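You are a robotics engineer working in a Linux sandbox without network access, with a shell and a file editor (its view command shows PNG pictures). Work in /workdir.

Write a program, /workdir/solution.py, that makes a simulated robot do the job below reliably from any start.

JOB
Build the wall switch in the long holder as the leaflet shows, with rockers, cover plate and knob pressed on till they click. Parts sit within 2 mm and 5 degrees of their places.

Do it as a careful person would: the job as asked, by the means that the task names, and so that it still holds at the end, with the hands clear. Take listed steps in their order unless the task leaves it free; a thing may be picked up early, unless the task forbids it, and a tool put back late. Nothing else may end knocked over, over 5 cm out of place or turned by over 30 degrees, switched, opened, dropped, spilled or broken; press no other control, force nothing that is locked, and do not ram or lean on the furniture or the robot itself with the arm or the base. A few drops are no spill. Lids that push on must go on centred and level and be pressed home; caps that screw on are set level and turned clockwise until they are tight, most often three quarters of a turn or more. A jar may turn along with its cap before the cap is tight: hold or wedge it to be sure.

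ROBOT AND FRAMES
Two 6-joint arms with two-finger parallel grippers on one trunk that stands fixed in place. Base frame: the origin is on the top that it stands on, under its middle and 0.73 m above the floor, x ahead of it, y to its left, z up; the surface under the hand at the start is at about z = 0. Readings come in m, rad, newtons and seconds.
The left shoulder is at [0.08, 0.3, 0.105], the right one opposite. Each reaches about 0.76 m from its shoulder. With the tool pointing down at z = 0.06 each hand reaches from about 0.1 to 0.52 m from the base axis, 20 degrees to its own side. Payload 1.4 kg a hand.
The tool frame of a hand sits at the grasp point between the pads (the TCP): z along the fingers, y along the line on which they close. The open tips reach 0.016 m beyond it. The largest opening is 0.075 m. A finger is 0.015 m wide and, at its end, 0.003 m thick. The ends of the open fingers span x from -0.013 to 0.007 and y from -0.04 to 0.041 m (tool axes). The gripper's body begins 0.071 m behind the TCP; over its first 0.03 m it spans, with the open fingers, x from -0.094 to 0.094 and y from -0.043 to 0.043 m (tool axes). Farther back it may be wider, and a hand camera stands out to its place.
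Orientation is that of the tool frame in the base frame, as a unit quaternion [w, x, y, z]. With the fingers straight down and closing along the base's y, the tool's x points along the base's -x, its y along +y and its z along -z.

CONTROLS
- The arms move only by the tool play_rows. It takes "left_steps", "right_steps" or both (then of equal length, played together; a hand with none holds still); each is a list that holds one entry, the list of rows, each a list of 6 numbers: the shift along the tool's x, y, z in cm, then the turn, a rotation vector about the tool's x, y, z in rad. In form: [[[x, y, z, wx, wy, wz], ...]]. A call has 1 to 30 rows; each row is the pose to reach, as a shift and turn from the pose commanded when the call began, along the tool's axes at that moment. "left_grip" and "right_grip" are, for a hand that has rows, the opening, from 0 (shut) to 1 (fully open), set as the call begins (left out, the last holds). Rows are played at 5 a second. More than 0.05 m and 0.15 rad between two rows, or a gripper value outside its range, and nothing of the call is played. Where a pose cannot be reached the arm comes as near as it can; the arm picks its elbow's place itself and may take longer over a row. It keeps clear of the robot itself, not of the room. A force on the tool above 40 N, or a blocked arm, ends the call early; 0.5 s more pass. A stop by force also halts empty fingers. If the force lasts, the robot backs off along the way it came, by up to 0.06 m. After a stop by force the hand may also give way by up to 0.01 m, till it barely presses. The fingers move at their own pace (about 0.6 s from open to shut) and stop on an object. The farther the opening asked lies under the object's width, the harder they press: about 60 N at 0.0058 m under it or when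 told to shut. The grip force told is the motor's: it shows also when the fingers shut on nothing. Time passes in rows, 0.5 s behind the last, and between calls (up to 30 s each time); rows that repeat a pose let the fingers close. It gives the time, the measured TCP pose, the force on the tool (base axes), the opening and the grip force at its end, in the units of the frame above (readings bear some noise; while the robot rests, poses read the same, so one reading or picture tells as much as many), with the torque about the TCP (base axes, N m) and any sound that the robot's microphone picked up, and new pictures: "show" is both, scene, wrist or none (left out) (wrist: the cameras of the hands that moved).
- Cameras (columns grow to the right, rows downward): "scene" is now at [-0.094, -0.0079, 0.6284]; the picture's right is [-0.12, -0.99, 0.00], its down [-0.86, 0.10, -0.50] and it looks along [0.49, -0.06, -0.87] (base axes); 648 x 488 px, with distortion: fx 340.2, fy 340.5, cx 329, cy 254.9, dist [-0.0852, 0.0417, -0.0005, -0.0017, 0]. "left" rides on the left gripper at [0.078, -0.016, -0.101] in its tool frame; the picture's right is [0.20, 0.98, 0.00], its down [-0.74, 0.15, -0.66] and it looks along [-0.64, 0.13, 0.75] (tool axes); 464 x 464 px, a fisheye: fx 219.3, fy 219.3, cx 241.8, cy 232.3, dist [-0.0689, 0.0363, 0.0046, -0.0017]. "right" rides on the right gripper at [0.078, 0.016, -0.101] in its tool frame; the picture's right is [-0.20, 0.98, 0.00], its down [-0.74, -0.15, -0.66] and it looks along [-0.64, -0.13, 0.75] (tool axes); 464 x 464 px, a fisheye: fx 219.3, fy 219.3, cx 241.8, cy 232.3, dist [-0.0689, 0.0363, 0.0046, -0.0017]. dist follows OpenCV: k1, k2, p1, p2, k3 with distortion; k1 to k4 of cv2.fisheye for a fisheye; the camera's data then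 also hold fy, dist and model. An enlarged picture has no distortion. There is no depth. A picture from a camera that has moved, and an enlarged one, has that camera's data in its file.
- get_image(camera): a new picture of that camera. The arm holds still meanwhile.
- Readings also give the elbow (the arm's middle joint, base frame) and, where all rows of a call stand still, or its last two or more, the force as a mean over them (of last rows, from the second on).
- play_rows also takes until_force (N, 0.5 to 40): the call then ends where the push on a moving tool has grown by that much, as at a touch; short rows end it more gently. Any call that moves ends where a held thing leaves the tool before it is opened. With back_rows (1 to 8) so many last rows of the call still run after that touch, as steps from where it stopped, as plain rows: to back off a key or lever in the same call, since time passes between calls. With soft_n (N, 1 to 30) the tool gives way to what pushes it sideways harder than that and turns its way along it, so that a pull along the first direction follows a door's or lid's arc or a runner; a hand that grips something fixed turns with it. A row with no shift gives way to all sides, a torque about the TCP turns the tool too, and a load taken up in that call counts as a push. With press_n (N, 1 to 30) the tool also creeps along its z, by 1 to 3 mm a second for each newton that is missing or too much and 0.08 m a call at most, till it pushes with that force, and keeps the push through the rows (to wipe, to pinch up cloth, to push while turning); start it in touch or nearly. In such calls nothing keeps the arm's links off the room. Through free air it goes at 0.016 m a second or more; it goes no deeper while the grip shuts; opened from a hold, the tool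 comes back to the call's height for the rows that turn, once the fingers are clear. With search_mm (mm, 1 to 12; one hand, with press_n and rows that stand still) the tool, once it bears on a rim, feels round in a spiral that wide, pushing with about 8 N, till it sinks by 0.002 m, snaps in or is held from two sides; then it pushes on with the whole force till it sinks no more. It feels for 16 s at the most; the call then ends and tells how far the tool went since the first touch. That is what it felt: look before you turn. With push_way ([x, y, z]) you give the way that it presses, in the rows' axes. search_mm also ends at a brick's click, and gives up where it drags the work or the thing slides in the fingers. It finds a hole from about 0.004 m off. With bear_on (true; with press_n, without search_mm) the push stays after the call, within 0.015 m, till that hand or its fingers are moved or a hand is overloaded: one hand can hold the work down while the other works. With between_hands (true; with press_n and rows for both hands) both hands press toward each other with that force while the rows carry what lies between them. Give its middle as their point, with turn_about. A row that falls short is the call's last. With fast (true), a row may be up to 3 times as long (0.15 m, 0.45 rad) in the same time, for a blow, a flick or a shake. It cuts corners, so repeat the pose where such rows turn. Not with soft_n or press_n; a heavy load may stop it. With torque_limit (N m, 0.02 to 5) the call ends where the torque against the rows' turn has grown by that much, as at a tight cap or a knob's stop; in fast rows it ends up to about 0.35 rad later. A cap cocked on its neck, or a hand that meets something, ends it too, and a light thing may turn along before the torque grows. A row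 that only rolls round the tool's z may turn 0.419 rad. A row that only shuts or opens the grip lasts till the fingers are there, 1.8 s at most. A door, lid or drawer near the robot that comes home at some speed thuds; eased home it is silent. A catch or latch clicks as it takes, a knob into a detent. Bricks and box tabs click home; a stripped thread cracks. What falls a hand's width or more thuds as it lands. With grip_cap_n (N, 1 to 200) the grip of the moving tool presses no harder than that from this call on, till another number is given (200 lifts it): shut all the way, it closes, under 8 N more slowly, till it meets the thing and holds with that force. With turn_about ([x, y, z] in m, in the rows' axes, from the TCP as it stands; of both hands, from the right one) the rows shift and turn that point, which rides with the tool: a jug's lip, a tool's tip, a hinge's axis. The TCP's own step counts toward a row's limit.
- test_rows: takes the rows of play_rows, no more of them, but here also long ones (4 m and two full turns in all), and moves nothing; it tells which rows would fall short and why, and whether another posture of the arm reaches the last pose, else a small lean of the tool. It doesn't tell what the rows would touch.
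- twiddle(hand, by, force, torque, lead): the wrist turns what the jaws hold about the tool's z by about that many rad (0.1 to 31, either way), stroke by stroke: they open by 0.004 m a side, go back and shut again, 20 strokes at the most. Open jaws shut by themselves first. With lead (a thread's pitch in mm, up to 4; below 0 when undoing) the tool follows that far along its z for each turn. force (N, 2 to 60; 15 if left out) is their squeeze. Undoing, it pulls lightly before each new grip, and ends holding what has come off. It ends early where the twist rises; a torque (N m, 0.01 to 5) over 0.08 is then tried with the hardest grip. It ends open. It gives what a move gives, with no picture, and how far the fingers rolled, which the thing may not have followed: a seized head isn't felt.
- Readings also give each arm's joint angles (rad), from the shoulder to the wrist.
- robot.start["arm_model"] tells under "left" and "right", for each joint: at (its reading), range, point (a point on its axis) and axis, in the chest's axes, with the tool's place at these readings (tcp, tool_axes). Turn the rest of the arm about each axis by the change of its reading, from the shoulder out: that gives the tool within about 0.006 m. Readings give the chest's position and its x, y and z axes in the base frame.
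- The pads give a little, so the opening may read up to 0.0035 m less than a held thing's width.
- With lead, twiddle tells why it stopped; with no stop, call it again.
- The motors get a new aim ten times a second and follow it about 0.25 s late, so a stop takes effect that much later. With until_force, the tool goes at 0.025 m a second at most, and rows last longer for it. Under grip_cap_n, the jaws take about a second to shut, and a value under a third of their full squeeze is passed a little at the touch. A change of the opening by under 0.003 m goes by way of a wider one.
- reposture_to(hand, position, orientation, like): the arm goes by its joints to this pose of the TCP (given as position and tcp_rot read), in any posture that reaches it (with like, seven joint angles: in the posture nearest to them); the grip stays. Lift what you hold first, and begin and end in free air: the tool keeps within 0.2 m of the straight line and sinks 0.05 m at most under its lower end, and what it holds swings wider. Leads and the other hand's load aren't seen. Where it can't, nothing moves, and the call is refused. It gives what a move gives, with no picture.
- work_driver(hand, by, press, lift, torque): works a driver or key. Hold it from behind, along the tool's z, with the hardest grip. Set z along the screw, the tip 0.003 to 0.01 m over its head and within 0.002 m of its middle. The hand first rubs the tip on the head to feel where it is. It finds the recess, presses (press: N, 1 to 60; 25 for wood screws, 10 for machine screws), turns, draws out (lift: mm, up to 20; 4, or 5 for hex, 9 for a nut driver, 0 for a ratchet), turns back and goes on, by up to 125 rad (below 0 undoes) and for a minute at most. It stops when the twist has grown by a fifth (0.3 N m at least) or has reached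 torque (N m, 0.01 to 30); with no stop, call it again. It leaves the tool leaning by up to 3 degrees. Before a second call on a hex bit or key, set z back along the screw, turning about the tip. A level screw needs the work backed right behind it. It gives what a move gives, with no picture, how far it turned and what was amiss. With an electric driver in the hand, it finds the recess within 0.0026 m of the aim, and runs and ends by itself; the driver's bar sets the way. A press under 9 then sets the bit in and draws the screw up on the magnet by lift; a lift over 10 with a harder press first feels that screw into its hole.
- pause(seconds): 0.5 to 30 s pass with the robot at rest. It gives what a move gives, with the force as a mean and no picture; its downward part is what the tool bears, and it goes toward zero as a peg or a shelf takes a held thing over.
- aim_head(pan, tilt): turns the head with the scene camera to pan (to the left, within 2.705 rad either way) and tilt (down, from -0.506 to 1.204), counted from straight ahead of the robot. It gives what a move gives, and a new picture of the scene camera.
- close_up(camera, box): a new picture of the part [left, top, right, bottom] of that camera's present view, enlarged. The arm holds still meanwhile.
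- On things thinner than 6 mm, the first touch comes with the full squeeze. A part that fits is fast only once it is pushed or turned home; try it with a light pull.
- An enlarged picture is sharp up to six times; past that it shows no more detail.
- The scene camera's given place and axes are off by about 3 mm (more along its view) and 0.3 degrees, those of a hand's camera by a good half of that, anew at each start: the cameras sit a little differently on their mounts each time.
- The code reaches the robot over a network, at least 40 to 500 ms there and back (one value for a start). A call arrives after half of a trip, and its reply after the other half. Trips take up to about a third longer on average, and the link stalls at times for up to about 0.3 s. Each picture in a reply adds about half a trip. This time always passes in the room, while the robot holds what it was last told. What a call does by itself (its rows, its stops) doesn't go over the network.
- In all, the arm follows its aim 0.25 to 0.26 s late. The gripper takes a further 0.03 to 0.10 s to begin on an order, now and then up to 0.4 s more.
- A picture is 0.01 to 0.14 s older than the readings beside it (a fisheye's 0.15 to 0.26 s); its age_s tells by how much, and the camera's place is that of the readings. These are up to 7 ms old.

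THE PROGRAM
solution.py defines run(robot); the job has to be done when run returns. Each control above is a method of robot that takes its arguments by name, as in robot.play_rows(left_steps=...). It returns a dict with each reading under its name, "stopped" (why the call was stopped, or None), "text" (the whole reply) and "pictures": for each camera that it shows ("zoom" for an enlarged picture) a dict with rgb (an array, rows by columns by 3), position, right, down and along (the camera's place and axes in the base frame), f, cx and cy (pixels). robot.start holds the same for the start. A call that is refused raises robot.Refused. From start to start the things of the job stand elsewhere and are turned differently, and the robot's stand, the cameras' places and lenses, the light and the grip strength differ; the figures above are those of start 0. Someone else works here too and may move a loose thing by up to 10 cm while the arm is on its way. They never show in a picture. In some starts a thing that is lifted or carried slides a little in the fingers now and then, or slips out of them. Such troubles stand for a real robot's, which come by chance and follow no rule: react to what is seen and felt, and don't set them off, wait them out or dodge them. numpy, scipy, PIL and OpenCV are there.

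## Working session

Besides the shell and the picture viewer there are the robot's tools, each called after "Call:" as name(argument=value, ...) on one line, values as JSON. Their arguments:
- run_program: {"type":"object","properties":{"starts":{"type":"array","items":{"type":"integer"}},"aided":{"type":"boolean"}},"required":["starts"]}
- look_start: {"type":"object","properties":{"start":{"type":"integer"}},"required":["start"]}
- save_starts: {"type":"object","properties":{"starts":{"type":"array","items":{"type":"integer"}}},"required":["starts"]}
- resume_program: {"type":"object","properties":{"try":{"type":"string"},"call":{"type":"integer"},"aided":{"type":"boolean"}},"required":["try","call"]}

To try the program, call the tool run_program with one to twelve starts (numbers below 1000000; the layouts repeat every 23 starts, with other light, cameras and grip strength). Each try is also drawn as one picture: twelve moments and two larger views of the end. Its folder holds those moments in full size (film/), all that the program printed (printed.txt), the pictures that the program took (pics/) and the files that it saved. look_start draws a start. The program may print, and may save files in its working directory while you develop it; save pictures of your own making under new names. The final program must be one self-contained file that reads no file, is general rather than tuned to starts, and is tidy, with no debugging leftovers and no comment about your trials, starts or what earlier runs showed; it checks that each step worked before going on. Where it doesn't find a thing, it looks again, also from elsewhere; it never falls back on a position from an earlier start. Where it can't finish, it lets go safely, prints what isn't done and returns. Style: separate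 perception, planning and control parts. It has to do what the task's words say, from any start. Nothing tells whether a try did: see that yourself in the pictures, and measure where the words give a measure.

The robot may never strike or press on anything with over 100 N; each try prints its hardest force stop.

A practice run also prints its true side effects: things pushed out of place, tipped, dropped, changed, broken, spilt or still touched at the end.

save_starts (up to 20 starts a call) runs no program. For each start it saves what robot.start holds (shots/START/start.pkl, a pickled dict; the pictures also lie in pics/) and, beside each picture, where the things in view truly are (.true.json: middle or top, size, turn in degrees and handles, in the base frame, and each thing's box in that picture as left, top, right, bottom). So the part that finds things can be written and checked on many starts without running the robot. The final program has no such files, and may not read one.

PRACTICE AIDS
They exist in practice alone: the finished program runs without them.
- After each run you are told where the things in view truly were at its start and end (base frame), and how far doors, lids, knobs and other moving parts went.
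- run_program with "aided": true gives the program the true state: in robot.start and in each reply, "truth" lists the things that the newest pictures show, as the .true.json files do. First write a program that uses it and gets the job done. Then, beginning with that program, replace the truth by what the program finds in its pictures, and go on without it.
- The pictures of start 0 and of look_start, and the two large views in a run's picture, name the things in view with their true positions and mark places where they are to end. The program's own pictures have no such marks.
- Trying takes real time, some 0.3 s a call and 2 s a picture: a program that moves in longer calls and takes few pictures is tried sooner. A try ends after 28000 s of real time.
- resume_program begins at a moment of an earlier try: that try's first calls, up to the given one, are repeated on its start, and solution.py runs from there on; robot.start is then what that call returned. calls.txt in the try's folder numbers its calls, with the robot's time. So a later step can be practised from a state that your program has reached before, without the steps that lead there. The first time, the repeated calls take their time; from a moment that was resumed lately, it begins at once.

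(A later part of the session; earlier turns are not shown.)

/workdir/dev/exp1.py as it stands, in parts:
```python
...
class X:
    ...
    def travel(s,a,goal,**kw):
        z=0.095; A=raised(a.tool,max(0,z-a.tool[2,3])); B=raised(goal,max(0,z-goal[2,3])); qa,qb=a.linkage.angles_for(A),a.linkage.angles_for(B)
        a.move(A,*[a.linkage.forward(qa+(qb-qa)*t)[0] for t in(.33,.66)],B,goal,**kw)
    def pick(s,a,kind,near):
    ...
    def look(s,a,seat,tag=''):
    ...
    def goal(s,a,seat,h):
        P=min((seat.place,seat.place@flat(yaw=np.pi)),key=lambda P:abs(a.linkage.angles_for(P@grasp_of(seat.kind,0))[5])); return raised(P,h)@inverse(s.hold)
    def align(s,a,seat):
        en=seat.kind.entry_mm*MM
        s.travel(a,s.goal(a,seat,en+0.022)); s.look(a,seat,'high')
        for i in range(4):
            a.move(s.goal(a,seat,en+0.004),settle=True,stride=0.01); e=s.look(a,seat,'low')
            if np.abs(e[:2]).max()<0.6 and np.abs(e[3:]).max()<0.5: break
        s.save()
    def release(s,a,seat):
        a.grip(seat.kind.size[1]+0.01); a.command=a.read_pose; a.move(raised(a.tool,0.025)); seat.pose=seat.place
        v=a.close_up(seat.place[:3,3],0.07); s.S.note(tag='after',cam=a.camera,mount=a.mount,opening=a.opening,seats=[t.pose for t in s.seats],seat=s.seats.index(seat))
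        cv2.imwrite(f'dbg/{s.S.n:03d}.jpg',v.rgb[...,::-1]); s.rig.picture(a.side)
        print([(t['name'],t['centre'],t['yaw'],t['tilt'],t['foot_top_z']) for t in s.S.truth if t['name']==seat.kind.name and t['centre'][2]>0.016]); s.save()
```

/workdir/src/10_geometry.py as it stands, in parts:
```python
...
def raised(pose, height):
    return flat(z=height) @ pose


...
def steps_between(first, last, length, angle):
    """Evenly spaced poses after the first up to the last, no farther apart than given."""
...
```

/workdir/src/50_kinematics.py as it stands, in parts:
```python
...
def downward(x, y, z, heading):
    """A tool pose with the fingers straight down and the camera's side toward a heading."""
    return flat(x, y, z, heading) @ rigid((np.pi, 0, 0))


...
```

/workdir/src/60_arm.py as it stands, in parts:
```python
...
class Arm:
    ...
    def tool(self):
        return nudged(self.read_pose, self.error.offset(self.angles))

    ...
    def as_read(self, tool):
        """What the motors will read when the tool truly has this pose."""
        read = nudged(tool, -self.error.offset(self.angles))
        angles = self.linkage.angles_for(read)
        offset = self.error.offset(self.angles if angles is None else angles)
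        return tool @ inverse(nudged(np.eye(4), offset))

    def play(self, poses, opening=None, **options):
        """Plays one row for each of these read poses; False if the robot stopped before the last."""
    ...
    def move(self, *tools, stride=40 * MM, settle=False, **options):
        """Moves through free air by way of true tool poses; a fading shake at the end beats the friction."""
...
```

```bash
cd /workdir && cat dev/lib.py dev/spy.py dev/exp1.py dev/show.py solution.py
```

```text
"""loads src/*.py into one namespace, plus drawing helpers"""
import glob,pickle,json,sys,time
for _f in sorted(glob.glob('/workdir/src/*.py')):
    exec(compile(open(_f).read(),_f,'exec'))
from show import mont
np.set_printoptions(precision=2, suppress=True, linewidth=200)
def draw(view,shape,pose,screens=(),img=None,col=None,up=1):
    if img is None: img=cv2.resize(view.rgb,None,fx=up,fy=up,interpolation=cv2.INTER_CUBIC)
    t=trace(view,shape,pose,screens)
    if len(t.index)==0: return img
    m,b=match_edges(view,t,1.0)
    for p,bb in zip(t.pixels,b):
        c=col or ((0,255,0) if bb>0.5 else (255,0,255))
        q=(p+0.5)*up-0.5
        cv2.circle(img,(int(round(q[0]*8)),int(round(q[1]*8))),7,c,-1,cv2.LINE_AA,3)
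    return img
def label(img,s):
    cv2.putText(img,s,(3,14),0,0.5,(0,0,0),3); cv2.putText(img,s,(3,14),0,0.5,(255,255,0)); return img
def o6(T): 
    o=offset_of(T); return np.r_[o[:3]*1000,o[3:]/DEG]
def rpose(r,h):
    w,x,y,z=r[h+"_tcp_rot"]; return rigid(Rotation.from_quat([x,y,z,w]).as_matrix(),r[h+"_position"])
"""records calls, pictures and fits"""
import lib, pickle, time, numpy as np, cv2, os, sys
STD=('clock','left_','right_','chest','head','left joints','right joints')
class Spy:
    def __init__(s,robot):
        s._r=robot; s.start=robot.start; s.Refused=robot.Refused; s.n=0; s.last=robot.start; s.t0=time.time(); s.truth=robot.start.get('truth')
        s.f=open('calls.log','w'); s.rec=open('rec.pkl','wb'); os.makedirs('dbg',exist_ok=True); s.fits=[]
    def __getattr__(s,name):
        def call(**kw):
            r=getattr(s._r,name)(**kw); s.n+=1
            if 'clock' in r and 'left_position' in r: s.last=r
            if r.get('truth'): s.truth=r['truth']
            extra=[l for l in r['text'].split('\n') if not l.startswith(STD)] if name not in('close_up','get_image') else []
            a={k:(f"{len(v[0])}x{np.round(v[0][-1],2).tolist()}" if k.endswith('steps') else v) for k,v in kw.items()}
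            h='left' if 'left_steps' in kw else 'right' if 'right_steps' in kw else None
            print(s.n,s.last['clock'],name,a,(r[h+'_position'],r[h+'_wrist_force'],r[h+'_grip_width'],r[h+'_gripper_force']) if h else '',extra,file=s.f,flush=True)
            if extra and name!='test_rows': print('     #',s.n,' | '.join(extra)[:230])
            pickle.dump(dict(n=s.n,name=name,kw=kw,read={k:v for k,v in s.last.items() if k not in('pictures','text','truth','arm_model')},truth=r.get('truth'),
                pics={c:{**p,'rgb':cv2.imencode('.png',p['rgb'])[1]} for c,p in r.get('pictures',{}).items()}),s.rec); s.rec.flush()
            return r
        return call
    def note(s,**kw): pickle.dump(dict(n=s.n,name='note',**kw),s.rec); s.rec.flush()
def load(d):
    out=[]
    with open(d+'/rec.pkl','rb') as f:
        while True:
            try: out.append(pickle.load(f))
            except Exception: break
    return out
def view_of(e):
    p=list(e['pics'].values())[0]; return lib.View({**p,'rgb':cv2.imdecode(p['rgb'],1)})
from lib import *
import lib, spy
KINDS={k.name:k for k in (FRAME,BODY,DIMMER,SLIDER,RED_ROCKER,WHITE_ROCKER,COVER,KNOB)}
class X:
    def __init__(s,robot,state=None):
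        s.S=S=spy.Spy(robot)
        if state:
            d=pickle.load(open(state,'rb')); now=S.start; S.start=pickle.load(open('/workdir/shots/0/start.pkl','rb'))
        s.rig=Rig(S); s.arms={h:Arm(s.rig,h) for h in HANDS}
        lay=pickle.load(open('/workdir/dev/layouts.pkl','rb'))[0]
        s.seats=leaflet_steps(flat(0.3185,-0.0035,0,-90*DEG)); s.loose=lay['parts']
        orig=lib.seek_shape
        def seek(view,shape,exp,sure,reach,screens=(),*a,**k):
            f=orig(view,shape,exp,sure,reach,screens,*a,**k); s.last=f
            view.dbg=draw(view,shape,f.pose,screens,getattr(view,'dbg',None)); cv2.imwrite(f'dbg/{S.n:03d}.jpg',label(view.dbg.copy(),str(S.n))[...,::-1]); return f
        lib.seek_shape=seek
        if state:
            s.rig.readings=now
            for h,a in s.arms.items(): a.command,a.mount,a.error.state,a.error.covariance,a.error.angles=d[h]
            for t,p in zip(s.seats,d['seats']): t.pose=p
            s.loose=d['loose']; s.hold=d['hold']
        else:
            for a in s.arms.values(): print(a.find_fingers(),a.mount[:3,3]*1000)
    def save(s):
        d={h:(a.command,a.mount,a.error.state,a.error.covariance,a.error.angles) for h,a in s.arms.items()}
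        d.update(seats=[t.pose for t in s.seats],loose=s.loose,hold=getattr(s,'hold',None)); pickle.dump(d,open(f'state{s.S.n}.pkl','wb')); print('STATE',s.S.n,s.rig.readings['clock'])
    def travel(s,a,goal,**kw):
        z=0.095; A=raised(a.tool,max(0,z-a.tool[2,3])); B=raised(goal,max(0,z-goal[2,3])); qa,qb=a.linkage.angles_for(A),a.linkage.angles_for(B)
        a.move(A,*[a.linkage.forward(qa+(qb-qa)*t)[0] for t in(.33,.66)],B,goal,**kw)
    def pick(s,a,kind,near):
        i=min((i for i,(n,p) in enumerate(s.loose) if n==kind.name),key=lambda i:np.linalg.norm(s.loose[i][1][:2,3]-near)); P=s.loose.pop(i)[1]
        if kind.round: P=flat(*P[:3,3],0)
        P=min((P,P@flat(yaw=np.pi)),key=lambda P:abs(a.linkage.angles_for(P@grasp_of(kind,0))[5])); G=grasp_of(kind,0)
        s.travel(a,raised(P@G,kind.size[2]+0.015-kind.tips_mm*MM),opening=kind.size[1]+0.018)
        for h in (0.007,0):
            v=a.close_up(carry(P,(0,0,kind.size[2]/2)),kind.radius+0.015)
            P2=a.sight(v,kind.shape,P,spread_of(1*MM,.01*MM,.01*DEG,1*DEG)); print(' look',s.S.n,'%.2f'%s.last.support,'err',a.error.offset(a.angles)*([1000]*3+[57.3]*3),'off',o6(inverse(P2@G)@a.tool)); P=P2
            a.move(raised(P@G,h),stride=0.01)
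        v=a.close_up(carry(P,(0,0,kind.size[2]/2)),kind.radius+0.015)
        P=a.sight(v,kind.shape,P,spread_of(.1*MM,.01*MM,.01*DEG,.1*DEG)); print(' at grasp',s.S.n,'%.2f'%s.last.support,o6(inverse(P@G)@a.tool))
        a.grip(0); s.hold=inverse(a.tool)@P; print(' width',a.opening,a.reading('gripper_force'),'hold',o6(G@s.hold))
        a.move(raised(a.tool,0.03)); s.save()
    def look(s,a,seat,tag=''):
        kind=seat.kind; v=a.close_up(carry(a.tool@s.hold,(0,0,0)),max(0.052,kind.radius+0.02))
        f=lib.seek_shape(v,kind.shape,inverse(a.mount)@s.hold,sureness_of(2*MM,2*MM,2*DEG,2*DEG),0.004,a.screens(0.3*MM)); s.hold=a.mount@f.pose
        scr=[(so.moved(f.pose),0.7*MM) for so in kind.shape.solids]; T=seat.place
        G=Group([(t.kind.shape,inverse(T)@t.pose,1.0) for t in s.seats if t.pose is not None]); t0=a.tool
        a.sight(v,G,T,spread_of(.01*MM,.01*MM,.01*DEG,.01*DEG),scr,0.5)
        s.S.note(tag=tag,hold=s.hold,cam=a.camera,mount=a.mount,opening=a.opening,seats=[t.pose for t in s.seats],seat=s.seats.index(seat))
        e=o6(inverse(T)@a.tool@s.hold); e[5]=wrapped(yaw_of(inverse(T)@a.tool@s.hold),np.pi)/DEG; e[3:5]=(inverse(T)@a.tool@s.hold)[:2,2]/DEG
        print(f' {tag} {s.S.n} sup {f.support:.2f} {s.last.support:.2f} part',e,'hold',o6(grasp_of(kind,0)@s.hold),'jump',o6(inverse(t0)@a.tool)[:3],'Fz',a.reading('wrist_force')[2]); return e
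    def goal(s,a,seat,h):
        P=min((seat.place,seat.place@flat(yaw=np.pi)),key=lambda P:abs(a.linkage.angles_for(P@grasp_of(seat.kind,0))[5])); return raised(P,h)@inverse(s.hold)
    def align(s,a,seat):
        en=seat.kind.entry_mm*MM
        s.travel(a,s.goal(a,seat,en+0.022)); s.look(a,seat,'high')
        for i in range(4):
            a.move(s.goal(a,seat,en+0.004),settle=True,stride=0.01); e=s.look(a,seat,'low')
            if np.abs(e[:2]).max()<0.6 and np.abs(e[3:]).max()<0.5: break
        s.save()
    def release(s,a,seat):
        a.grip(seat.kind.size[1]+0.01); a.command=a.read_pose; a.move(raised(a.tool,0.025)); seat.pose=seat.place
        v=a.close_up(seat.place[:3,3],0.07); s.S.note(tag='after',cam=a.camera,mount=a.mount,opening=a.opening,seats=[t.pose for t in s.seats],seat=s.seats.index(seat))
        cv2.imwrite(f'dbg/{s.S.n:03d}.jpg',v.rgb[...,::-1]); s.rig.picture(a.side)
        print([(t['name'],t['centre'],t['yaw'],t['tilt'],t['foot_top_z']) for t in s.S.truth if t['name']==seat.kind.name and t['centre'][2]>0.016]); s.save()
import sys,pickle,numpy as np,cv2
def mont(ims,cols,out='/workdir/dev/m.png',scale=1):
    W=max(i.shape[1] for i in ims);H=max(i.shape[0] for i in ims);rows=(len(ims)+cols-1)//cols
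    M=np.zeros((H*rows,W*cols,3),np.uint8)
    for i,m in enumerate(ims):
        if m.ndim==2: m=np.dstack([m]*3)
        M[(i//cols)*H:(i//cols)*H+m.shape[0],(i%cols)*W:(i%cols)*W+m.shape[1]]=m
    if scale!=1: M=cv2.resize(M,None,fx=scale,fy=scale,interpolation=cv2.INTER_AREA if scale<1 else cv2.INTER_CUBIC)
    cv2.imwrite(out,M[...,::-1])
if __name__=='__main__':
    L=pickle.load(open(sys.argv[1]+'/log.pkl','rb'))
    if len(sys.argv)==2:
        print('; '.join(f"{i} {e['tag']}/{e['cam'][0]}/{e['pic']['f']:.0f}" for i,e in enumerate(L)))
    else:
        ims=[]
        for i in eval(sys.argv[3]):
            m=np.ascontiguousarray(L[i]['pic']['rgb']).copy(); cv2.putText(m,f"{i} {L[i]['tag']}",(3,14),0,0.5,(255,255,0)); ims.append(m)
        mont(ims,int(sys.argv[2]),scale=float(sys.argv[4]) if len(sys.argv)>4 else 1)
import sys; sys.path.insert(0,'/workdir/dev')
from exp1 import *
def run(robot):
    x=X(robot)
    for h,i,near in (('left',1,(0,0)),('left',2,(.24,.1))):
        a=x.arms[h]; seat=x.seats[i]; print('==',seat.kind.name)
        x.pick(a,seat.kind,near); x.align(a,seat); en=seat.kind.entry_mm*MM
        g=a.as_read(x.goal(a,seat,en-0.003)); a.play(steps_between(a.command,g,0.0015,0.1)+[g]); x.look(a,seat,'down')
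        a.play([a.command]*5,press_n=10,search_mm=3); x.look(a,seat,'searched')
        x.release(a,seat)
```

```bash
cd /workdir && cat runs/008_start0/printed.txt | cut -c1-260; ls runs/008_start0 runs/008_start0/dbg; cat dev/mont.py
```

```text
True [  77.11  -14.68 -101.48]
True [  78.6    15.59 -101.72]
== switch frame
 look 4 0.94 err [-2.09 -0.49  1.45 -0.9   0.26  0.03] off [ -0.83  -0.23 -22.65  -0.82   0.19  -0.47]
 look 6 0.94 err [-1.84 -0.37  1.77 -1.09  0.28 -0.04] off [-0.1   1.31 -7.83 -0.6   0.44 -0.12]
 at grasp 8 0.94 [ 1.13  1.46 -0.45 -0.42  0.13  0.11]
 width 0.0529 60.2 hold [-1.01  1.05  0.17  0.16  0.21  0.27]
STATE 10 12.2
 high 12 sup 0.89 0.88 part [ 1.02  5.92 23.32 -0.69 -0.08 -0.54] hold [-1.3   0.14 -4.02  0.36  0.44 -0.19] jump [ 2.45  4.38 -0.01] Fz 0.3
 low 14 sup 0.92 0.98 part [-0.48 -1.24  6.18  0.19  0.39 -0.28] hold [-1.28  0.18 -4.    0.38  0.43 -0.21] jump [0.08 0.89 0.19] Fz -0.6
 low 16 sup 0.92 0.96 part [ 0.2  -0.7   7.22  0.18  0.16 -0.16] hold [-1.23  0.2  -3.95  0.4   0.39 -0.22] jump [ 0.21 -0.08  0.16] Fz -0.5
 low 18 sup 0.92 0.93 part [ 0.43 -0.73  7.35 -0.07  0.31 -0.16] hold [-1.28  0.14 -4.04  0.38  0.43 -0.21] jump [ 0.03 -0.1   0.1 ] Fz -0.6
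 low 20 sup 0.91 0.96 part [ 0.03 -0.74  7.97 -0.16 -0.01  0.06] hold [-1.23  0.19 -3.95  0.38  0.38 -0.21] jump [-0.53 -0.52 -0.35] Fz 0.3
STATE 20 27.1
 down 22 sup 0.91 0.95 part [ 0.47 -0.23  3.99 -0.23  0.04  0.03] hold [-1.27  0.14 -4.01  0.37  0.43 -0.21] jump [-0.21 -0.36 -0.22] Fz -0.1
     # 23 the left tool went since the first touch: [0.0004, -0.0002, -0.0003]
 searched 24 sup 0.88 0.95 part [ 0.07 -0.09 -0.07  0.43 -0.16 -0.1 ] hold [-1.14  0.32 -3.27  0.59  0.77 -0.14] jump [ 1.51  1.61 -0.84] Fz 12.0
[('switch frame', [0.315, -0.005, 0.017], -90.0, 0, [0.011, 0.023])]
STATE 28 51.4
== switch body
 look 30 0.99 err [-1.37 -0.64  0.65 -0.61 -0.49  0.11] off [  0.38  -5.1  -19.46   0.62  -0.41  -0.05]
 look 32 1.00 err [-1.13 -0.35  0.76 -0.62 -0.42  0.11] off [-0.44 -1.68 -2.14  0.65 -0.22 -0.57]
 at grasp 34 1.00 [-1.16 -1.39  3.11  0.41  0.09 -0.55]
 width 0.0391 59.7 hold [ 0.41 -0.84  3.69 -0.41  0.09 -0.54]
STATE 36 62.2
 high 38 sup 0.95 0.88 part [-0.61  2.33 30.57 -0.34  0.43  0.22] hold [ 0.33  0.02  3.29  0.13  0.17 -0.49] jump [0.26 1.35 0.17] Fz 0.9
 low 40 sup 0.82 0.88 part [ 0.14  1.44 12.34  0.16  0.32 -0.2 ] hold [ 0.37  0.1   3.29  0.47 -0.12 -0.69] jump [ 0.72  1.1  -0.06] Fz -1.4
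 low 42 sup 0.82 0.91 part [ 0.67  0.48 12.89  0.01  0.13 -0.23] hold [ 0.45  0.19  3.34  0.74 -0.21 -0.83] jump [-0.    0.05 -0.1 ] Fz 0.7
 low 44 sup 0.86 0.89 part [-0.36 -1.1  12.16 -0.68  0.16  0.07] hold [ 0.64  0.18  4.07  0.74  0.38 -0.78] jump [0.11 0.06 0.53] Fz -0.6
 low 46 sup 0.80 0.92 part [ 0.79  0.14 12.85  0.33 -0.08 -0.04] hold [ 0.37  0.11  3.24  0.45 -0.09 -0.75] jump [-0.65 -0.53 -0.22] Fz -0.3
STATE 46 77.8
 down 48 sup 0.83 0.87 part [ 0.28 -0.27  5.88 -0.09 -0.51  0.  ] hold [-0.18 -0.23  2.77 -0.17  0.37 -0.64] jump [-0.76 -0.36 -0.43] Fz 0.5
     # 49 the left tool went since the first touch: [-0.0003, 0.0, 0.0004]
 searched 50 sup 0.79 0.83 part [ 0.67  0.54  1.68  0.62 -1.9   0.26] hold [-0.23 -0.2   2.66 -0.24  0.37 -0.43] jump [ 1.7   1.96 -0.73] Fz 11.4
[('switch body', [0.315, 0.033, 0.024], 90.0, 0, [0.014, 0.033])]
STATE 54 102.4
runs/008_start0:
calls.log
calls.txt
dbg
film
film.png
pics
printed.txt
rec.pkl
solution.py
state10.pkl
state20.pkl
state28.pkl
state36.pkl
state46.pkl
state54.pkl

runs/008_start0/dbg:
001.jpg
002.jpg
004.jpg
006.jpg
008.jpg
012.jpg
014.jpg
016.jpg
018.jpg
020.jpg
022.jpg
024.jpg
027.jpg
030.jpg
032.jpg
034.jpg
038.jpg
040.jpg
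042.jpg
044.jpg
046.jpg
048.jpg
050.jpg
053.jpg
import sys
from PIL import Image
out=sys.argv[1]; cols=int(sys.argv[2]); fs=sys.argv[3:]
ims=[Image.open(f).convert('RGB') for f in fs]
W=max(i.width for i in ims);H=max(i.height for i in ims)
rows=(len(ims)+cols-1)//cols
im=Image.new('RGB',(W*cols,H*rows))
for i,m in enumerate(ims): im.paste(m,((i%cols)*W,(i//cols)*H))
im.save(out)
```

View /workdir/start0/pics/000_scene.png

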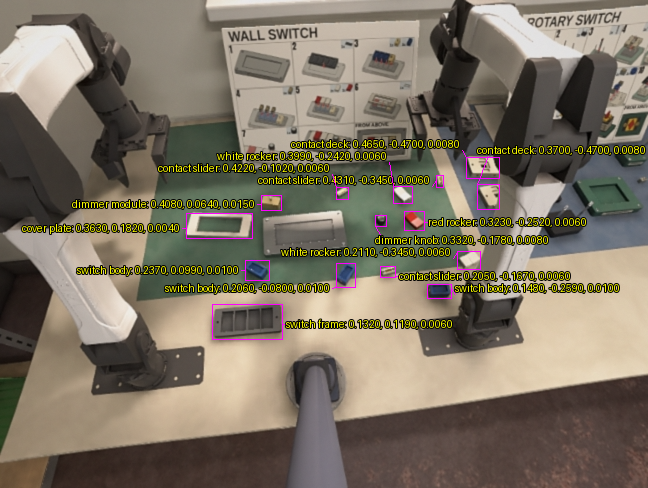

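```bash
cd /workdir/runs/008_start0/dbg && python ../../../dev/mont.py /workdir/dev/m.png 4 008.jpg 020.jpg 024.jpg 027.jpg 034.jpg 046.jpg 050.jpg 053.jpg; cat ../calls.log | cut -c1-220 | head -60
```

```text
1 0.0 close_up {'camera': 'left', 'box': [162, 139, 320, 297]}  []
2 0.0 close_up {'camera': 'right', 'box': [164, 142, 321, 298]}  []
3 4.8 play_rows {'left_steps': '16x[26.74, -17.61, 9.19, -0.0, 0.01, 1.59]', 'left_grip': 0.96} ([0.1324, 0.1204, 0.0456], [-0.2, 0.1, 1.9], 0.0721, 0.1) []
4 4.8 close_up {'camera': 'left', 'box': [136, 96, 344, 301]}  []
5 6.8 play_rows {'left_steps': '3x[0.17, 0.05, 1.38, 0.02, -0.0, 0.0]'} ([0.1338, 0.1208, 0.0311], [-0.9, 0.1, 1.6], 0.0721, 0.1) []
6 6.8 close_up {'camera': 'left', 'box': [127, 96, 351, 318]}  []
7 8.5 play_rows {'left_steps': '2x[-0.01, -0.04, 0.71, 0.01, -0.0, 0.0]'} ([0.1333, 0.1218, 0.0237], [-0.3, 0.0, 0.8], 0.0721, 0.0) []
8 8.5 close_up {'camera': 'left', 'box': [124, 98, 355, 328]}  []
9 10.9 play_rows {'left_steps': '2x[0.0, 0.0, 0.0, 0.0, 0.0, 0.0]', 'left_grip': 0.0} ([0.1329, 0.1216, 0.0231], [0.1, 2.3, -1.2], 0.0529, 60.2) []
10 12.2 play_rows {'left_steps': '2x[0.06, -0.03, -2.97, 0.0, 0.0, 0.0]'} ([0.1321, 0.123, 0.0504], [0.0, 0.3, -2.1], 0.0529, 59.6) []
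11 15.0 play_rows {'left_steps': '10x[-11.76, 19.06, -1.27, -0.0, -0.01, -0.02]'} ([0.3212, -0.0029, 0.0627], [0.4, 0.2, 0.3], 0.053, 58.9) []
12 15.0 close_up {'camera': 'left', 'box': [121, 93, 358, 328]}  []
13 18.2 play_rows {'left_steps': '9x[-0.12, -0.5, 1.42, 0.0, 0.01, -0.01]'} ([0.3137, -0.0018, 0.0458], [-0.3, 1.4, -0.6], 0.053, 59.2) []
14 18.2 close_up {'camera': 'left', 'box': [125, 93, 356, 323]}  []
15 21.2 play_rows {'left_steps': '8x[-0.02, 0.02, -0.12, -0.0, -0.0, -0.0]'} ([0.3143, -0.0027, 0.0469], [0.7, -1.2, -0.5], 0.053, 58.6) []
16 21.2 close_up {'camera': 'left', 'box': [125, 93, 356, 323]}  []
17 24.1 play_rows {'left_steps': '8x[0.0, 0.04, -0.07, -0.0, -0.0, -0.0]'} ([0.3144, -0.0028, 0.0472], [1.2, -1.8, -0.6], 0.053, 59.5) []
18 24.1 close_up {'camera': 'left', 'box': [124, 93, 356, 323]}  []
19 27.1 play_rows {'left_steps': '8x[0.02, 0.03, -0.06, -0.0, 0.0, -0.0]'} ([0.3148, -0.0018, 0.0473], [-0.2, -0.6, 0.3], 0.053, 59.3) []
20 27.1 close_up {'camera': 'left', 'box': [125, 93, 356, 323]}  []
21 29.7 play_rows {'left_steps': '6x[0.01, 0.06, 0.69, -0.0, 0.0, -0.0]'} ([0.3155, -0.0021, 0.0432], [0.2, 0.1, -0.1], 0.053, 58.7) []
22 29.7 close_up {'camera': 'left', 'box': [124, 93, 356, 323]}  []
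23 47.9 play_rows {'left_steps': '5x[0.0, 0.0, 0.0, 0.0, 0.0, 0.0]', 'press_n': 10, 'search_mm': 3} ([0.3139, -0.0038, 0.0376], [2.2, -1.7, 12.0], 0.053, 58.6) ['the left tool went since the first touch: [0.0004, -0.0002
24 47.9 close_up {'camera': 'left', 'box': [125, 93, 356, 323]}  []
25 50.3 play_rows {'left_steps': '2x[0.0, 0.0, 0.0, 0.0, 0.0, 0.0]', 'left_grip': 0.8533333333333334} ([0.314, -0.0036, 0.0385], [-2.4, 2.5, 0.4], 0.064, 0.1) []
26 51.4 play_rows {'left_steps': '2x[0.09, 0.04, -2.52, -0.0, 0.0, -0.0]'} ([0.3144, -0.0096, 0.0578], [-3.2, 3.4, -1.2], 0.064, 0.1) []
27 51.4 close_up {'camera': 'left', 'box': [152, 100, 330, 273]}  []
28 51.4 get_image {'camera': 'left'}  []
29 55.6 play_rows {'left_steps': '13x[10.44, -7.91, 1.14, 0.02, -0.01, -0.94]', 'left_grip': 0.7733333333333333} ([0.2334, 0.0964, 0.0466], [-0.4, -0.1, 2.1], 0.0579, 0.0) []
30 55.6 close_up {'camera': 'left', 'box': [193, 142, 297, 243]}  []
31 57.5 play_rows {'left_steps': '3x[-0.08, 0.31, 1.6, -0.01, 0.0, 0.0]'} ([0.236, 0.0982, 0.0294], [-1.1, -0.4, 1.6], 0.0579, 0.0) []
32 57.5 close_up {'camera': 'left', 'box': [187, 148, 300, 260]}  []
33 59.2 play_rows {'left_steps': '2x[-0.0, 0.04, 0.55, -0.0, 0.0, 0.0]'} ([0.2362, 0.0978, 0.0244], [0.0, -0.9, 1.1], 0.0579, 0.1) []
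34 59.2 close_up {'camera': 'left', 'box': [185, 150, 302, 266]}  []
35 61.0 play_rows {'left_steps': '2x[0.0, 0.0, 0.0, 0.0, 0.0, 0.0]', 'left_grip': 0.0} ([0.2361, 0.0988, 0.0238], [1.9, -1.4, 2.4], 0.0391, 59.7) []
36 62.2 play_rows {'left_steps': '2x[0.03, -0.09, -2.74, 0.0, 0.0, -0.0]'} ([0.2366, 0.0973, 0.0493], [-0.3, -0.4, -1.7], 0.0391, 59.8) []
37 65.6 play_rows {'left_steps': '13x[-10.22, -0.57, -1.78, -0.0, 0.01, 0.94]'} ([0.3181, 0.0348, 0.0696], [1.4, -0.4, 0.9], 0.0391, 60.0) []
38 65.6 close_up {'camera': 'left', 'box': [167, 129, 316, 277]}  []
39 68.8 play_rows {'left_steps': '9x[-0.03, -0.07, 1.75, -0.01, 0.0, 0.0]'} ([0.3162, 0.0332, 0.0513], [-2.1, 2.2, -1.4], 0.0392, 59.8) []
40 68.8 close_up {'camera': 'left', 'box': [166, 129, 315, 276]}  []
41 71.8 play_rows {'left_steps': '8x[-0.01, -0.11, -0.03, -0.0, -0.0, -0.0]'} ([0.3153, 0.0328, 0.0517], [0.7, 0.5, 0.7], 0.0392, 59.7) []
42 71.8 close_up {'camera': 'left', 'box': [166, 129, 315, 276]}  []
43 74.7 play_rows {'left_steps': '8x[0.03, -0.02, 0.0, -0.0, -0.0, -0.0]'} ([0.3138, 0.0336, 0.0508], [1.0, -1.1, -0.6], 0.0392, 59.7) []
44 74.7 close_up {'camera': 'left', 'box': [166, 129, 315, 276]}  []
45 77.8 play_rows {'left_steps': '8x[-0.05, 0.06, -0.02, -0.0, 0.01, 0.0]'} ([0.3156, 0.0332, 0.052], [0.1, -0.3, -0.3], 0.0392, 60.3) []
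46 77.8 close_up {'camera': 'left', 'box': [165, 129, 316, 277]}  []
47 80.4 play_rows {'left_steps': '6x[0.08, 0.02, 0.66, 0.0, -0.01, -0.0]'} ([0.3152, 0.0348, 0.0451], [1.1, -2.8, 0.5], 0.0392, 59.9) []
48 80.4 close_up {'camera': 'left', 'box': [166, 129, 315, 276]}  []
49 98.6 play_rows {'left_steps': '5x[0.0, 0.0, 0.0, 0.0, 0.0, 0.0]', 'press_n': 10, 'search_mm': 3} ([0.3134, 0.0323, 0.0402], [2.4, -2.3, 11.4], 0.0391, 60.1) ['the left tool went since the first touch: [-0.0003, 0.0, 0
50 98.6 close_up {'camera': 'left', 'box': [167, 129, 315, 276]}  []
51 101.2 play_rows {'left_steps': '2x[0.0, 0.0, 0.0, 0.0, 0.0, 0.0]', 'left_grip': 0.6666666666666667} ([0.3153, 0.033, 0.0417], [0.1, -0.2, 0.0], 0.0504, 0.0) []
52 102.4 play_rows {'left_steps': '2x[0.07, 0.08, -2.51, -0.0, 0.0, -0.0]'} ([0.3125, 0.0307, 0.0579], [0.5, 0.4, -1.1], 0.0504, 0.1) []
53 102.4 close_up {'camera': 'left', 'box': [154, 104, 332, 277]}  []
54 102.4 get_image {'camera': 'left'}  []
```

View /workdir/dev/m.png

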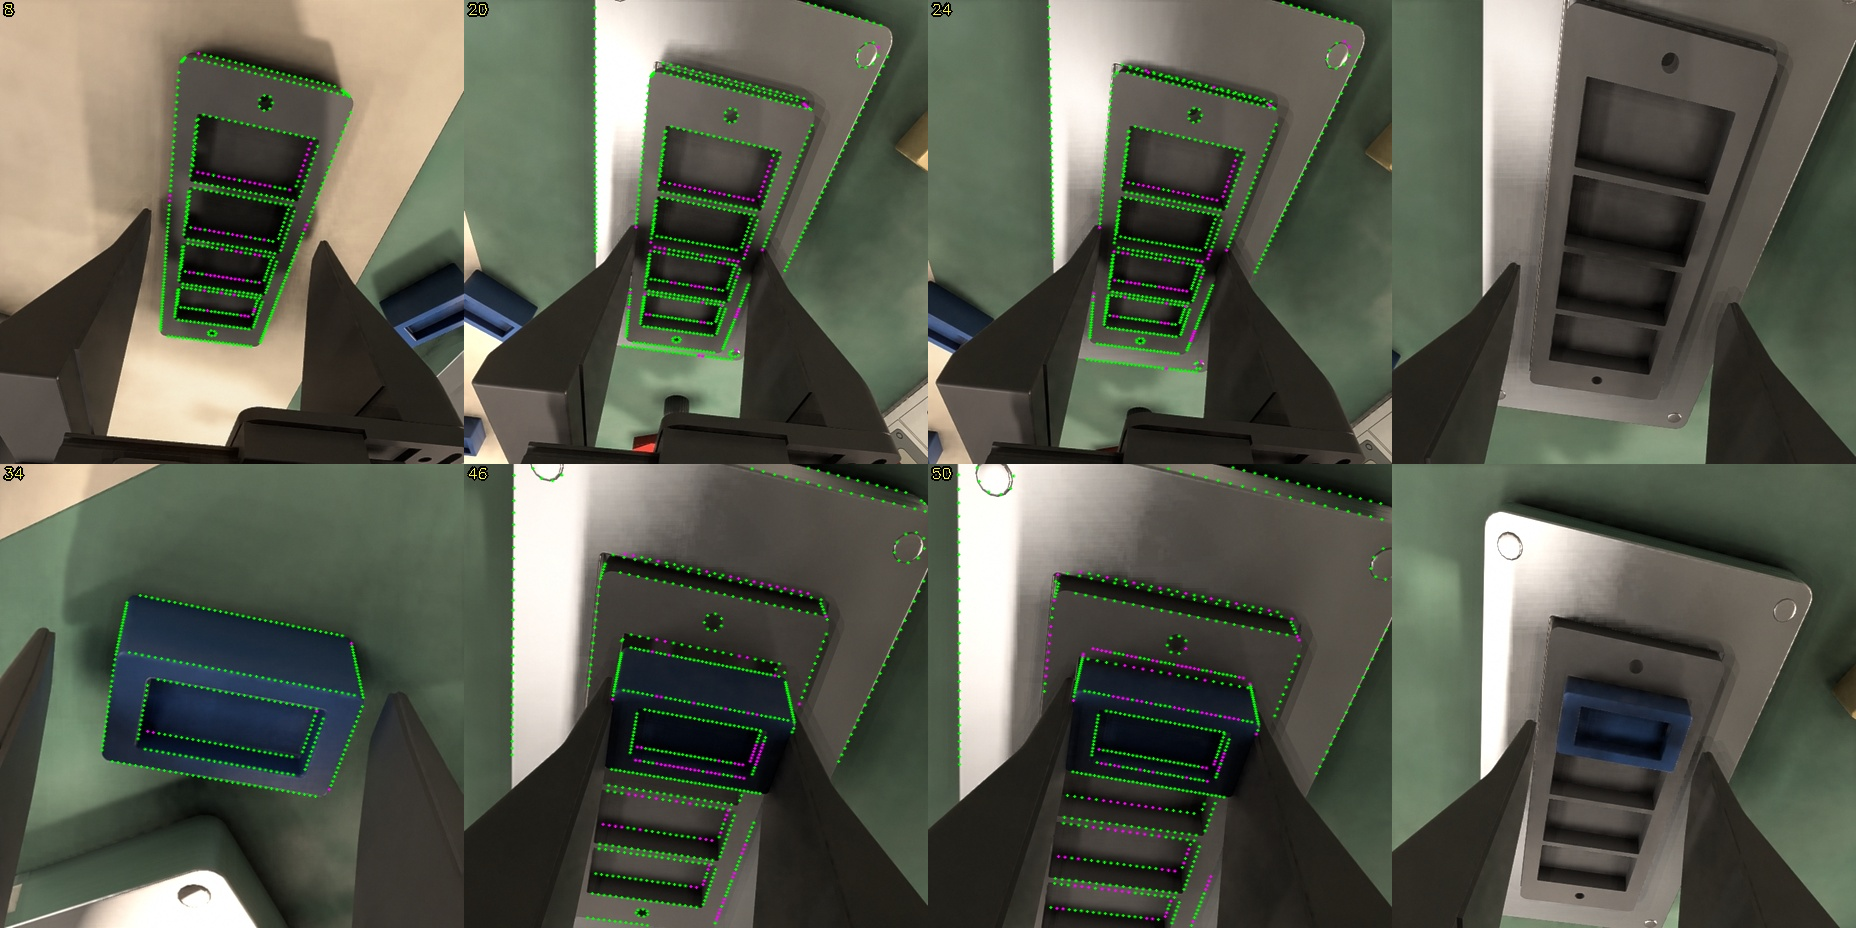

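```bash
cd /workdir && cat > solution.py <<'EOF'
import sys; sys.path.insert(0,'/workdir/dev')
from exp1 import *
def run(robot):
    x=X(robot,'/workdir/runs/008_start0/state54.pkl')
    L,R=x.arms['left'],x.arms['right']
    L.move(raised(L.tool,0.02)); L.command=L.read_pose
    for h,i,near in (('left',5,(.4,.06)),('right',6,(.2,-.17)),('right',9,(.32,-.25))):
        a=x.arms[h]; seat=x.seats[i]; print('==',seat.kind.name)
        if h=='right' and L.tool[1,3]<0.2: x.travel(L,downward(0.35,0.33,0.12,np.pi))
        x.pick(a,seat.kind,near); x.align(a,seat); en=seat.kind.entry_mm*MM
        g=a.as_read(x.goal(a,seat,en-0.003)); a.play(steps_between(a.command,g,0.0015,0.1)+[g]); x.look(a,seat,'down')
        for f in (4,10,20):
            a.play([a.command]*8,press_n=f); x.look(a,seat,f'press{f}')
            if not seat.kind.clicks: break
        x.release(a,seat); a.command=a.read_pose
EOF
```

```text
(no output)
```

Call:
resume_program(try="008_start0", call=54, aided=true)

```text
start 0: the program ran to its end; ended at 222 s after 80 calls; force stops 0; side effects: none; picture: runs/009_start0/film.png
truly, at the start (base frame, m): switch frame middle [0.132, 0.119, 0.006], turned -91.0 degrees; switch body middle [0.206, -0.08, 0.01], turned -129.0 degrees; contact slider middle [0.205, -0.167, 0.006], turned 99.0 degrees; switch body middle [0.237, 0.099, 0.01], turned 144.0 degrees; contact slider middle [0.431, -0.345, 0.006], turned 171.0 degrees; switch body middle [0.148, -0.259, 0.01], turned -5.0 degrees; contact slider middle [0.422, -0.102, 0.006], turned -59.0 degrees; dimmer module middle [0.408, 0.064, 0.015], turned 163.0 degrees; red rocker middle [0.323, -0.252, 0.006], turned 119.0 degrees; white rocker middle [0.399, -0.242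, 0.006], turned 116.0 degrees; white rocker middle [0.211, -0.345, 0.006], turned 20.0 degrees; cover plate middle [0.363, 0.182, 0.004], turned 81.0 degrees; dimmer knob middle [0.332, -0.178, 0.008], turned 77.0 degrees; contact deck middle [0.37, -0.47, 0.008], turned -85.0 degrees; contact deck middle [0.465, -0.47, 0.008], turned -96.0 degrees; contact deck middle [0.275, -0.47, 0.008], turned -93.0 degrees
truly, at the end (base frame, m): switch frame middle [0.315, -0.005, 0.017], turned -90.0 degrees; switch body middle [0.206, -0.08, 0.01], turned -129.0 degrees; contact slider middle [0.314, 0.033, 0.034], turned -179.0 degrees; switch body middle [0.314, 0.033, 0.024], turned 90.0 degrees; switch body middle [0.148, -0.259, 0.01], turned -5.0 degrees; contact slider middle [0.422, -0.102, 0.006], turned -59.0 degrees; dimmer module middle [0.315, -0.042, 0.029], turned 90.0 degrees; red rocker middle [0.314, 0.033, 0.039], turned -90.0 degrees; white rocker middle [0.399, -0.242, 0.006], turned 116.0 degrees; cover plate middle [0.363, 0.182, 0.004], turned 81.0 degrees; dimmer knob middle [0.332, -0.178, 0.008], turned 77.0 degrees; wall switch leaflet middle [0.615, -0.084, 0.133], turned -92.0 degrees
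-0.03  0.44] hold [ 1.13 -0.55  1.55 -0.91 -5.09  0.76] jump [ 0.18 -0.82 -0.77] Fz -1.3
 low 40 sup 0.92 0.87 part [ 3.07 -1.47  6.68 -0.23  0.62  0.26] hold [ 1.02 -0.57  1.4  -1.17 -5.    0.92] jump [ 0.22 -0.2   0.36] Fz -1.4
 low 42 sup 0.92 0.92 part [-0.94  1.68 11.21  0.14 -0.1   0.07] hold [ 1.25 -0.58  1.71 -1.31 -5.1   1.14] jump [ 0.17 -0.34 -0.44] Fz 0.3
STATE 42 165.5
 down 44 sup 0.87 0.97 part [ 1.13 -0.22  2.99 -0.07  0.05  0.36] hold [ 1.22 -0.73  1.73 -1.59 -5.05  1.31] jump [ 0.14 -0.37 -0.11] Fz 2.4
 press4 46 sup 0.86 0.97 part [ 1.35 -0.32  3.12 -0.13  0.22  0.45] hold [ 1.42 -0.79  1.98 -1.83 -5.15  1.39] jump [-0.09 -0.01 -0.21] Fz 5.1
[('contact slider', [0.316, 0.033, 0.034], -180.0, 0, [0.028, 0.039])]
STATE 50 175.3
== red rocker
 look 52 1.00 err [-2.09  1.54 -1.24 -0.84 -1.15  1.68] off [ -0.2   -8.7  -28.49   0.61  -0.95   0.51]
 look 54 0.98 err [-2.28  1.21 -0.65 -0.93 -0.94  1.65] off [-1.1  -2.51 -8.3   0.4  -0.27  0.48]
 at grasp 56 0.97 [ 0.55 -1.08 -0.95  0.08  0.08  0.18]
 width 0.0393 59.6 hold [-1.16 -0.8  -0.68  0.08  0.05  0.12]
STATE 58 188.6
 high 60 sup 0.98 0.79 part [-3.7  -1.48 30.01 -1.47 -0.91  0.18] hold [-0.51 -0.17 -0.38  0.36 -1.6   0.14] jump [-4.1   3.24  1.5 ] Fz 0.3
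 low 62 sup 0.97 0.82 part [ 0.45  2.05 10.64  0.23  0.13 -0.9 ] hold [-0.48 -0.14 -0.4   0.36 -1.56 -0.11] jump [ 0.45 -1.6  -0.37] Fz -1.3
 low 64 sup 0.96 0.96 part [ 1.28  0.06  8.16 -0.2   0.32 -0.3 ] hold [-0.45 -0.14 -0.38  0.41 -1.68 -0.1 ] jump [ 0.63 -1.05  0.23] Fz -0.6
 low 66 sup 0.98 0.88 part [-1.85 -0.78  9.7   0.3   0.06  0.24] hold [-0.54 -0.1  -0.47  0.56 -1.81 -0.14] jump [-1.04  0.94 -0.27] Fz -0.1
 low 68 sup 0.97 0.98 part [ 0.63 -0.38  8.22 -0.33  0.11  0.33] hold [-0.46 -0.13 -0.39  0.5  -1.83 -0.13] jump [ 0.46 -0.33  0.36] Fz 0.6
STATE 68 206.8
 down 70 sup 0.96 0.97 part [ 0.83 -0.19  2.9  -0.16  0.29  0.2 ] hold [-0.47 -0.13 -0.41  0.47 -1.84 -0.15] jump [-0.67  0.98 -0.04] Fz 0.7
     # 71 heard: snap
 press4 72 sup 0.95 0.98 part [ 0.76 -0.24  0.05  0.07  0.13  0.21] hold [-0.53 -0.12 -0.48  0.47 -1.72 -0.13] jump [-0.38  0.08 -0.57] Fz 5.6
 press10 74 sup 0.95 0.97 part [ 0.78 -0.37  0.09  0.32 -0.17  0.22] hold [-0.54 -0.11 -0.48  0.46 -1.72 -0.13] jump [ 0.19 -0.53 -0.81] Fz 10.0
 press20 76 sup 0.96 0.97 part [ 0.81 -0.51  0.04  0.41 -0.39  0.25] hold [-0.52 -0.12 -0.46  0.48 -1.85 -0.12] jump [ 0.1  -0.35 -1.49] Fz 20.3
[('red rocker', [0.314, 0.033, 0.039], -90.0, 0, [0.033, 0.045])]
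STATE 80 221.4
```

```bash
cd /workdir && cat runs/009_start0/printed.txt | cut -c1-200 | head -28; cut -c1-230 runs/009_start0/calls.log | grep play_rows | sed -n 9,26p; cd runs/009_start0/dbg; python ../../../dev/mont.py /workdir/dev/m.png 4 016.jpg 023.jpg 030.jpg 042.jpg 046.jpg 049.jpg 068.jpg 079.jpg
```

```text
== dimmer module
 look 3 1.00 err [-0.11  0.22  1.53 -0.46  0.09  0.07] off [  2.05  -2.44 -33.36   0.6    0.97   0.43]
 look 5 0.98 err [ 0.83  0.02  1.32 -0.54  0.36  0.  ] off [ 2.09 -1.6  -6.59  0.58  0.89  0.04]
 at grasp 7 0.99 [ 1.18 -0.07 -0.38 -0.18  0.48 -0.  ]
 width 0.0389 59.8 hold [-1.23 -0.15 -0.28 -0.03  0.08 -0.32]
STATE 9 115.0
 high 11 sup 0.97 0.98 part [ 0.58  0.43 30.15  0.76 -0.3   0.46] hold [-1.1  -0.04 -0.39 -0.21 -0.62 -0.19] jump [-0.3   1.91  1.53] Fz 1.0
 low 13 sup 0.96 0.88 part [ 2.89  1.97 14.57  0.18 -0.2   0.34] hold [-1.15 -0.05 -0.58 -0.25 -0.82 -0.02] jump [-0.84 -0.6  -0.07] Fz -0.4
 low 15 sup 0.97 0.91 part [-0.53  0.05 10.55  0.4   0.12  0.07] hold [-1.25 -0.12 -0.75 -0.28 -0.91  0.07] jump [0.23 0.14 0.4 ] Fz 0.5
STATE 15 124.9
 down 17 sup 0.98 0.91 part [ 0.02  0.74  8.26  0.33 -0.36  0.32] hold [-1.42 -0.36 -1.04 -0.71 -0.98  0.3 ] jump [-0.18 -0.02 -0.23] Fz 1.0
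 press4 19 sup 0.76 0.87 part [-1.35 -0.12  0.23  1.71  0.55 -0.43] hold [ 0.16  0.43  0.44  0.61 -2.5  -0.42] jump [-0.09 -0.28 -0.38] Fz 8.3
[('dimmer module', [0.315, -0.042, 0.029], 90.0, 0, [0.014, 0.043])]
STATE 23 134.3
== contact slider
 look 26 0.99 err [-1.08  4.21  0.06 -0.8  -0.22  1.68] off [ -1.4    6.49 -22.15  -0.91  -0.23   1.52]
 look 28 0.98 err [-1.14  4.13  0.71 -0.87 -0.24  1.64] off [ 1.26  0.   -6.94 -0.19 -0.07  0.22]
 at grasp 30 0.99 [-0.06  0.54 -0.11 -0.38  0.   -0.08]
 width 0.0267 59.7 hold [-0.38 -0.88  1.07  0.26  0.11 -0.07]
STATE 32 149.2
 high 34 sup 0.95 0.95 part [-3.4   0.59 27.02 -3.66 -0.13 -0.31] hold [ 0.8  -0.46  1.32 -0.23 -3.97  0.21] jump [-3.84 -0.4  -0.26] Fz 0.4
 low 36 sup 0.95 0.88 part [ 1.24 -0.64  8.35 -1.03  0.18  0.42] hold [ 0.96 -0.45  1.38 -0.53 -4.86  0.52] jump [-0.58  0.61  0.3 ] Fz -1.5
 low 38 sup 0.92 0.92 part [-1.51  2.01 10.43  0.14 -0.03  0.44] hold [ 1.13 -0.55  1.55 -0.91 -5.09  0.76] jump [ 0.18 -0.82 -0.77] Fz -1.3
 low 40 sup 0.92 0.87 part [ 3.07 -1.47  6.68 -0.23  0.62  0.26] hold [ 1.02 -0.57  1.4  -1.17 -5.    0.92] jump [ 0.22 -0.2   0.36] Fz -1.4
 low 42 sup 0.92 0.92 part [-0.94  1.68 11.21  0.14 -0.1   0.07] hold [ 1.25 -0.58  1.71 -1.31 -5.1   1.14] jump [ 0.17 -0.34 -0.44] Fz 0.3
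STATE 42 165.5
 down 44 sup 0.87 0.97 part [ 1.13 -0.22  2.99 -0.07  0.05  0.36] hold [ 1.22 -0.73  1.73 -1.59 -5.05  1.31] jump [ 0.14 -0.37 -0.11] Fz 2.4
 press4 46 sup 0.86 0.97 part [ 1.35 -0.32  3.12 -0.13  0.22  0.45] hold [ 1.42 -0.79  1.98 -1.83 -5.15  1.39] jump [-0.09 -0.01 -0.21] Fz 5.1
14 124.9 play_rows {'left_steps': '8x[0.19, -0.07, 0.07, 0.0, -0.0, 0.0]'} ([0.3156, -0.0381, 0.0553], [1.4, -3.0, 0.5], 0.0389, 60.2) []
16 127.3 play_rows {'left_steps': '5x[-0.01, 0.0, 0.56, -0.0, -0.01, 0.0]'} ([0.3161, -0.0382, 0.053], [1.1, -2.1, 1.0], 0.0389, 60.3) []
18 130.3 play_rows {'left_steps': '8x[0.0, 0.0, 0.0, 0.0, 0.0, 0.0]', 'press_n': 4} ([0.3162, -0.0384, 0.0431], [1.9, -3.8, 8.3], 0.0389, 59.5) []
20 133.1 play_rows {'left_steps': '2x[0.0, 0.0, 0.0, 0.0, 0.0, 0.0]', 'left_grip': 0.6666666666666667} ([0.3159, -0.0388, 0.044], [-0.1, 0.9, 0.0], 0.0497, 0.1) []
21 134.3 play_rows {'left_steps': '2x[-0.05, -0.04, -2.5, -0.0, 0.0, 0.0]'} ([0.3152, -0.037, 0.062], [-0.9, 0.0, -1.6], 0.0497, 0.1) []
24 138.9 play_rows {'left_steps': '15x[36.49, 3.72, -7.05, -0.02, -0.0, -1.57]'} ([0.3544, 0.3273, 0.1229], [2.0, 0.9, 0.9], 0.0497, 0.0) []
25 142.1 play_rows {'right_steps': '12x[19.37, 12.91, 8.94, 0.0, 0.0, -0.16]', 'right_grip': 0.6133333333333334} ([0.205, -0.1648, 0.0422], [0.2, -0.3, 1.4], 0.0462, 0.0) []
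27 144.0 play_rows {'right_steps': '3x[0.11, -0.49, 1.49, 0.01, 0.0, -0.03]'} ([0.2034, -0.1716, 0.0277], [1.1, -0.3, 0.7], 0.0462, 0.1) []
29 145.7 play_rows {'right_steps': '2x[-0.05, 0.01, 0.66, 0.0, 0.0, -0.0]'} ([0.2052, -0.171, 0.0211], [0.2, -1.1, 1.3], 0.0462, 0.1) []
31 148.0 play_rows {'right_steps': '2x[0.0, 0.0, 0.0, 0.0, 0.0, 0.0]', 'right_grip': 0.0} ([0.205, -0.1725, 0.0199], [-0.2, 0.8, 1.3], 0.0267, 59.7) []
32 149.2 play_rows {'right_steps': '2x[0.03, -0.16, -2.9, -0.0, 0.0, 0.0]'} ([0.2037, -0.1731, 0.0488], [-0.5, -0.1, -1.9], 0.0267, 60.2) []
33 153.2 play_rows {'right_steps': '16x[-15.14, 17.82, -2.94, 0.01, 0.0, -1.41]'} ([0.3204, 0.0313, 0.0752], [1.9, 2.5, 0.4], 0.0267, 60.2) []
35 156.5 play_rows {'right_steps': '9x[0.34, 0.1, 1.88, -0.0, -0.06, -0.0]'} ([0.3197, 0.0255, 0.0564], [-0.7, -1.1, -1.5], 0.0267, 59.8) []
37 159.5 play_rows {'right_steps': '8x[-0.02, -0.05, -0.03, 0.0, -0.02, 0.01]'} ([0.3214, 0.0283, 0.0574], [-1.7, -2.6, -1.3], 0.0267, 59.6) []
39 162.5 play_rows {'right_steps': '8x[0.06, 0.12, 0.1, 0.0, -0.0, 0.01]'} ([0.3181, 0.0239, 0.0544], [-1.7, -1.0, -1.4], 0.0267, 59.9) []
41 165.5 play_rows {'right_steps': '8x[-0.16, -0.07, -0.13, 0.01, -0.0, 0.0]'} ([0.3208, 0.0282, 0.0581], [-0.6, 0.1, 0.3], 0.0267, 59.5) []
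43 168.3 play_rows {'right_steps': '7x[0.08, 0.1, 0.83, 0.0, 0.0, 0.0]'} ([0.3188, 0.0263, 0.0499], [0.8, 1.5, 2.4], 0.0267, 59.8) []
45 171.3 play_rows {'right_steps': '8x[0.0, 0.0, 0.0, 0.0, 0.0, 0.0]', 'press_n': 4} ([0.3188, 0.0262, 0.0496], [1.7, 2.7, 5.1], 0.0267, 59.9) []Traceback (most recent call last):
  File "/workdir/runs/009_start0/dbg/../../../dev/mont.py", line 4, in <module>
    ims=[Image.open(f).convert('RGB') for f in fs]
         ~~~~~~~~~~^^^
    fp = builtins.open(filename, "rb")
FileNotFoundError: [Errno 2] No such file or directory: '016.jpg'
```

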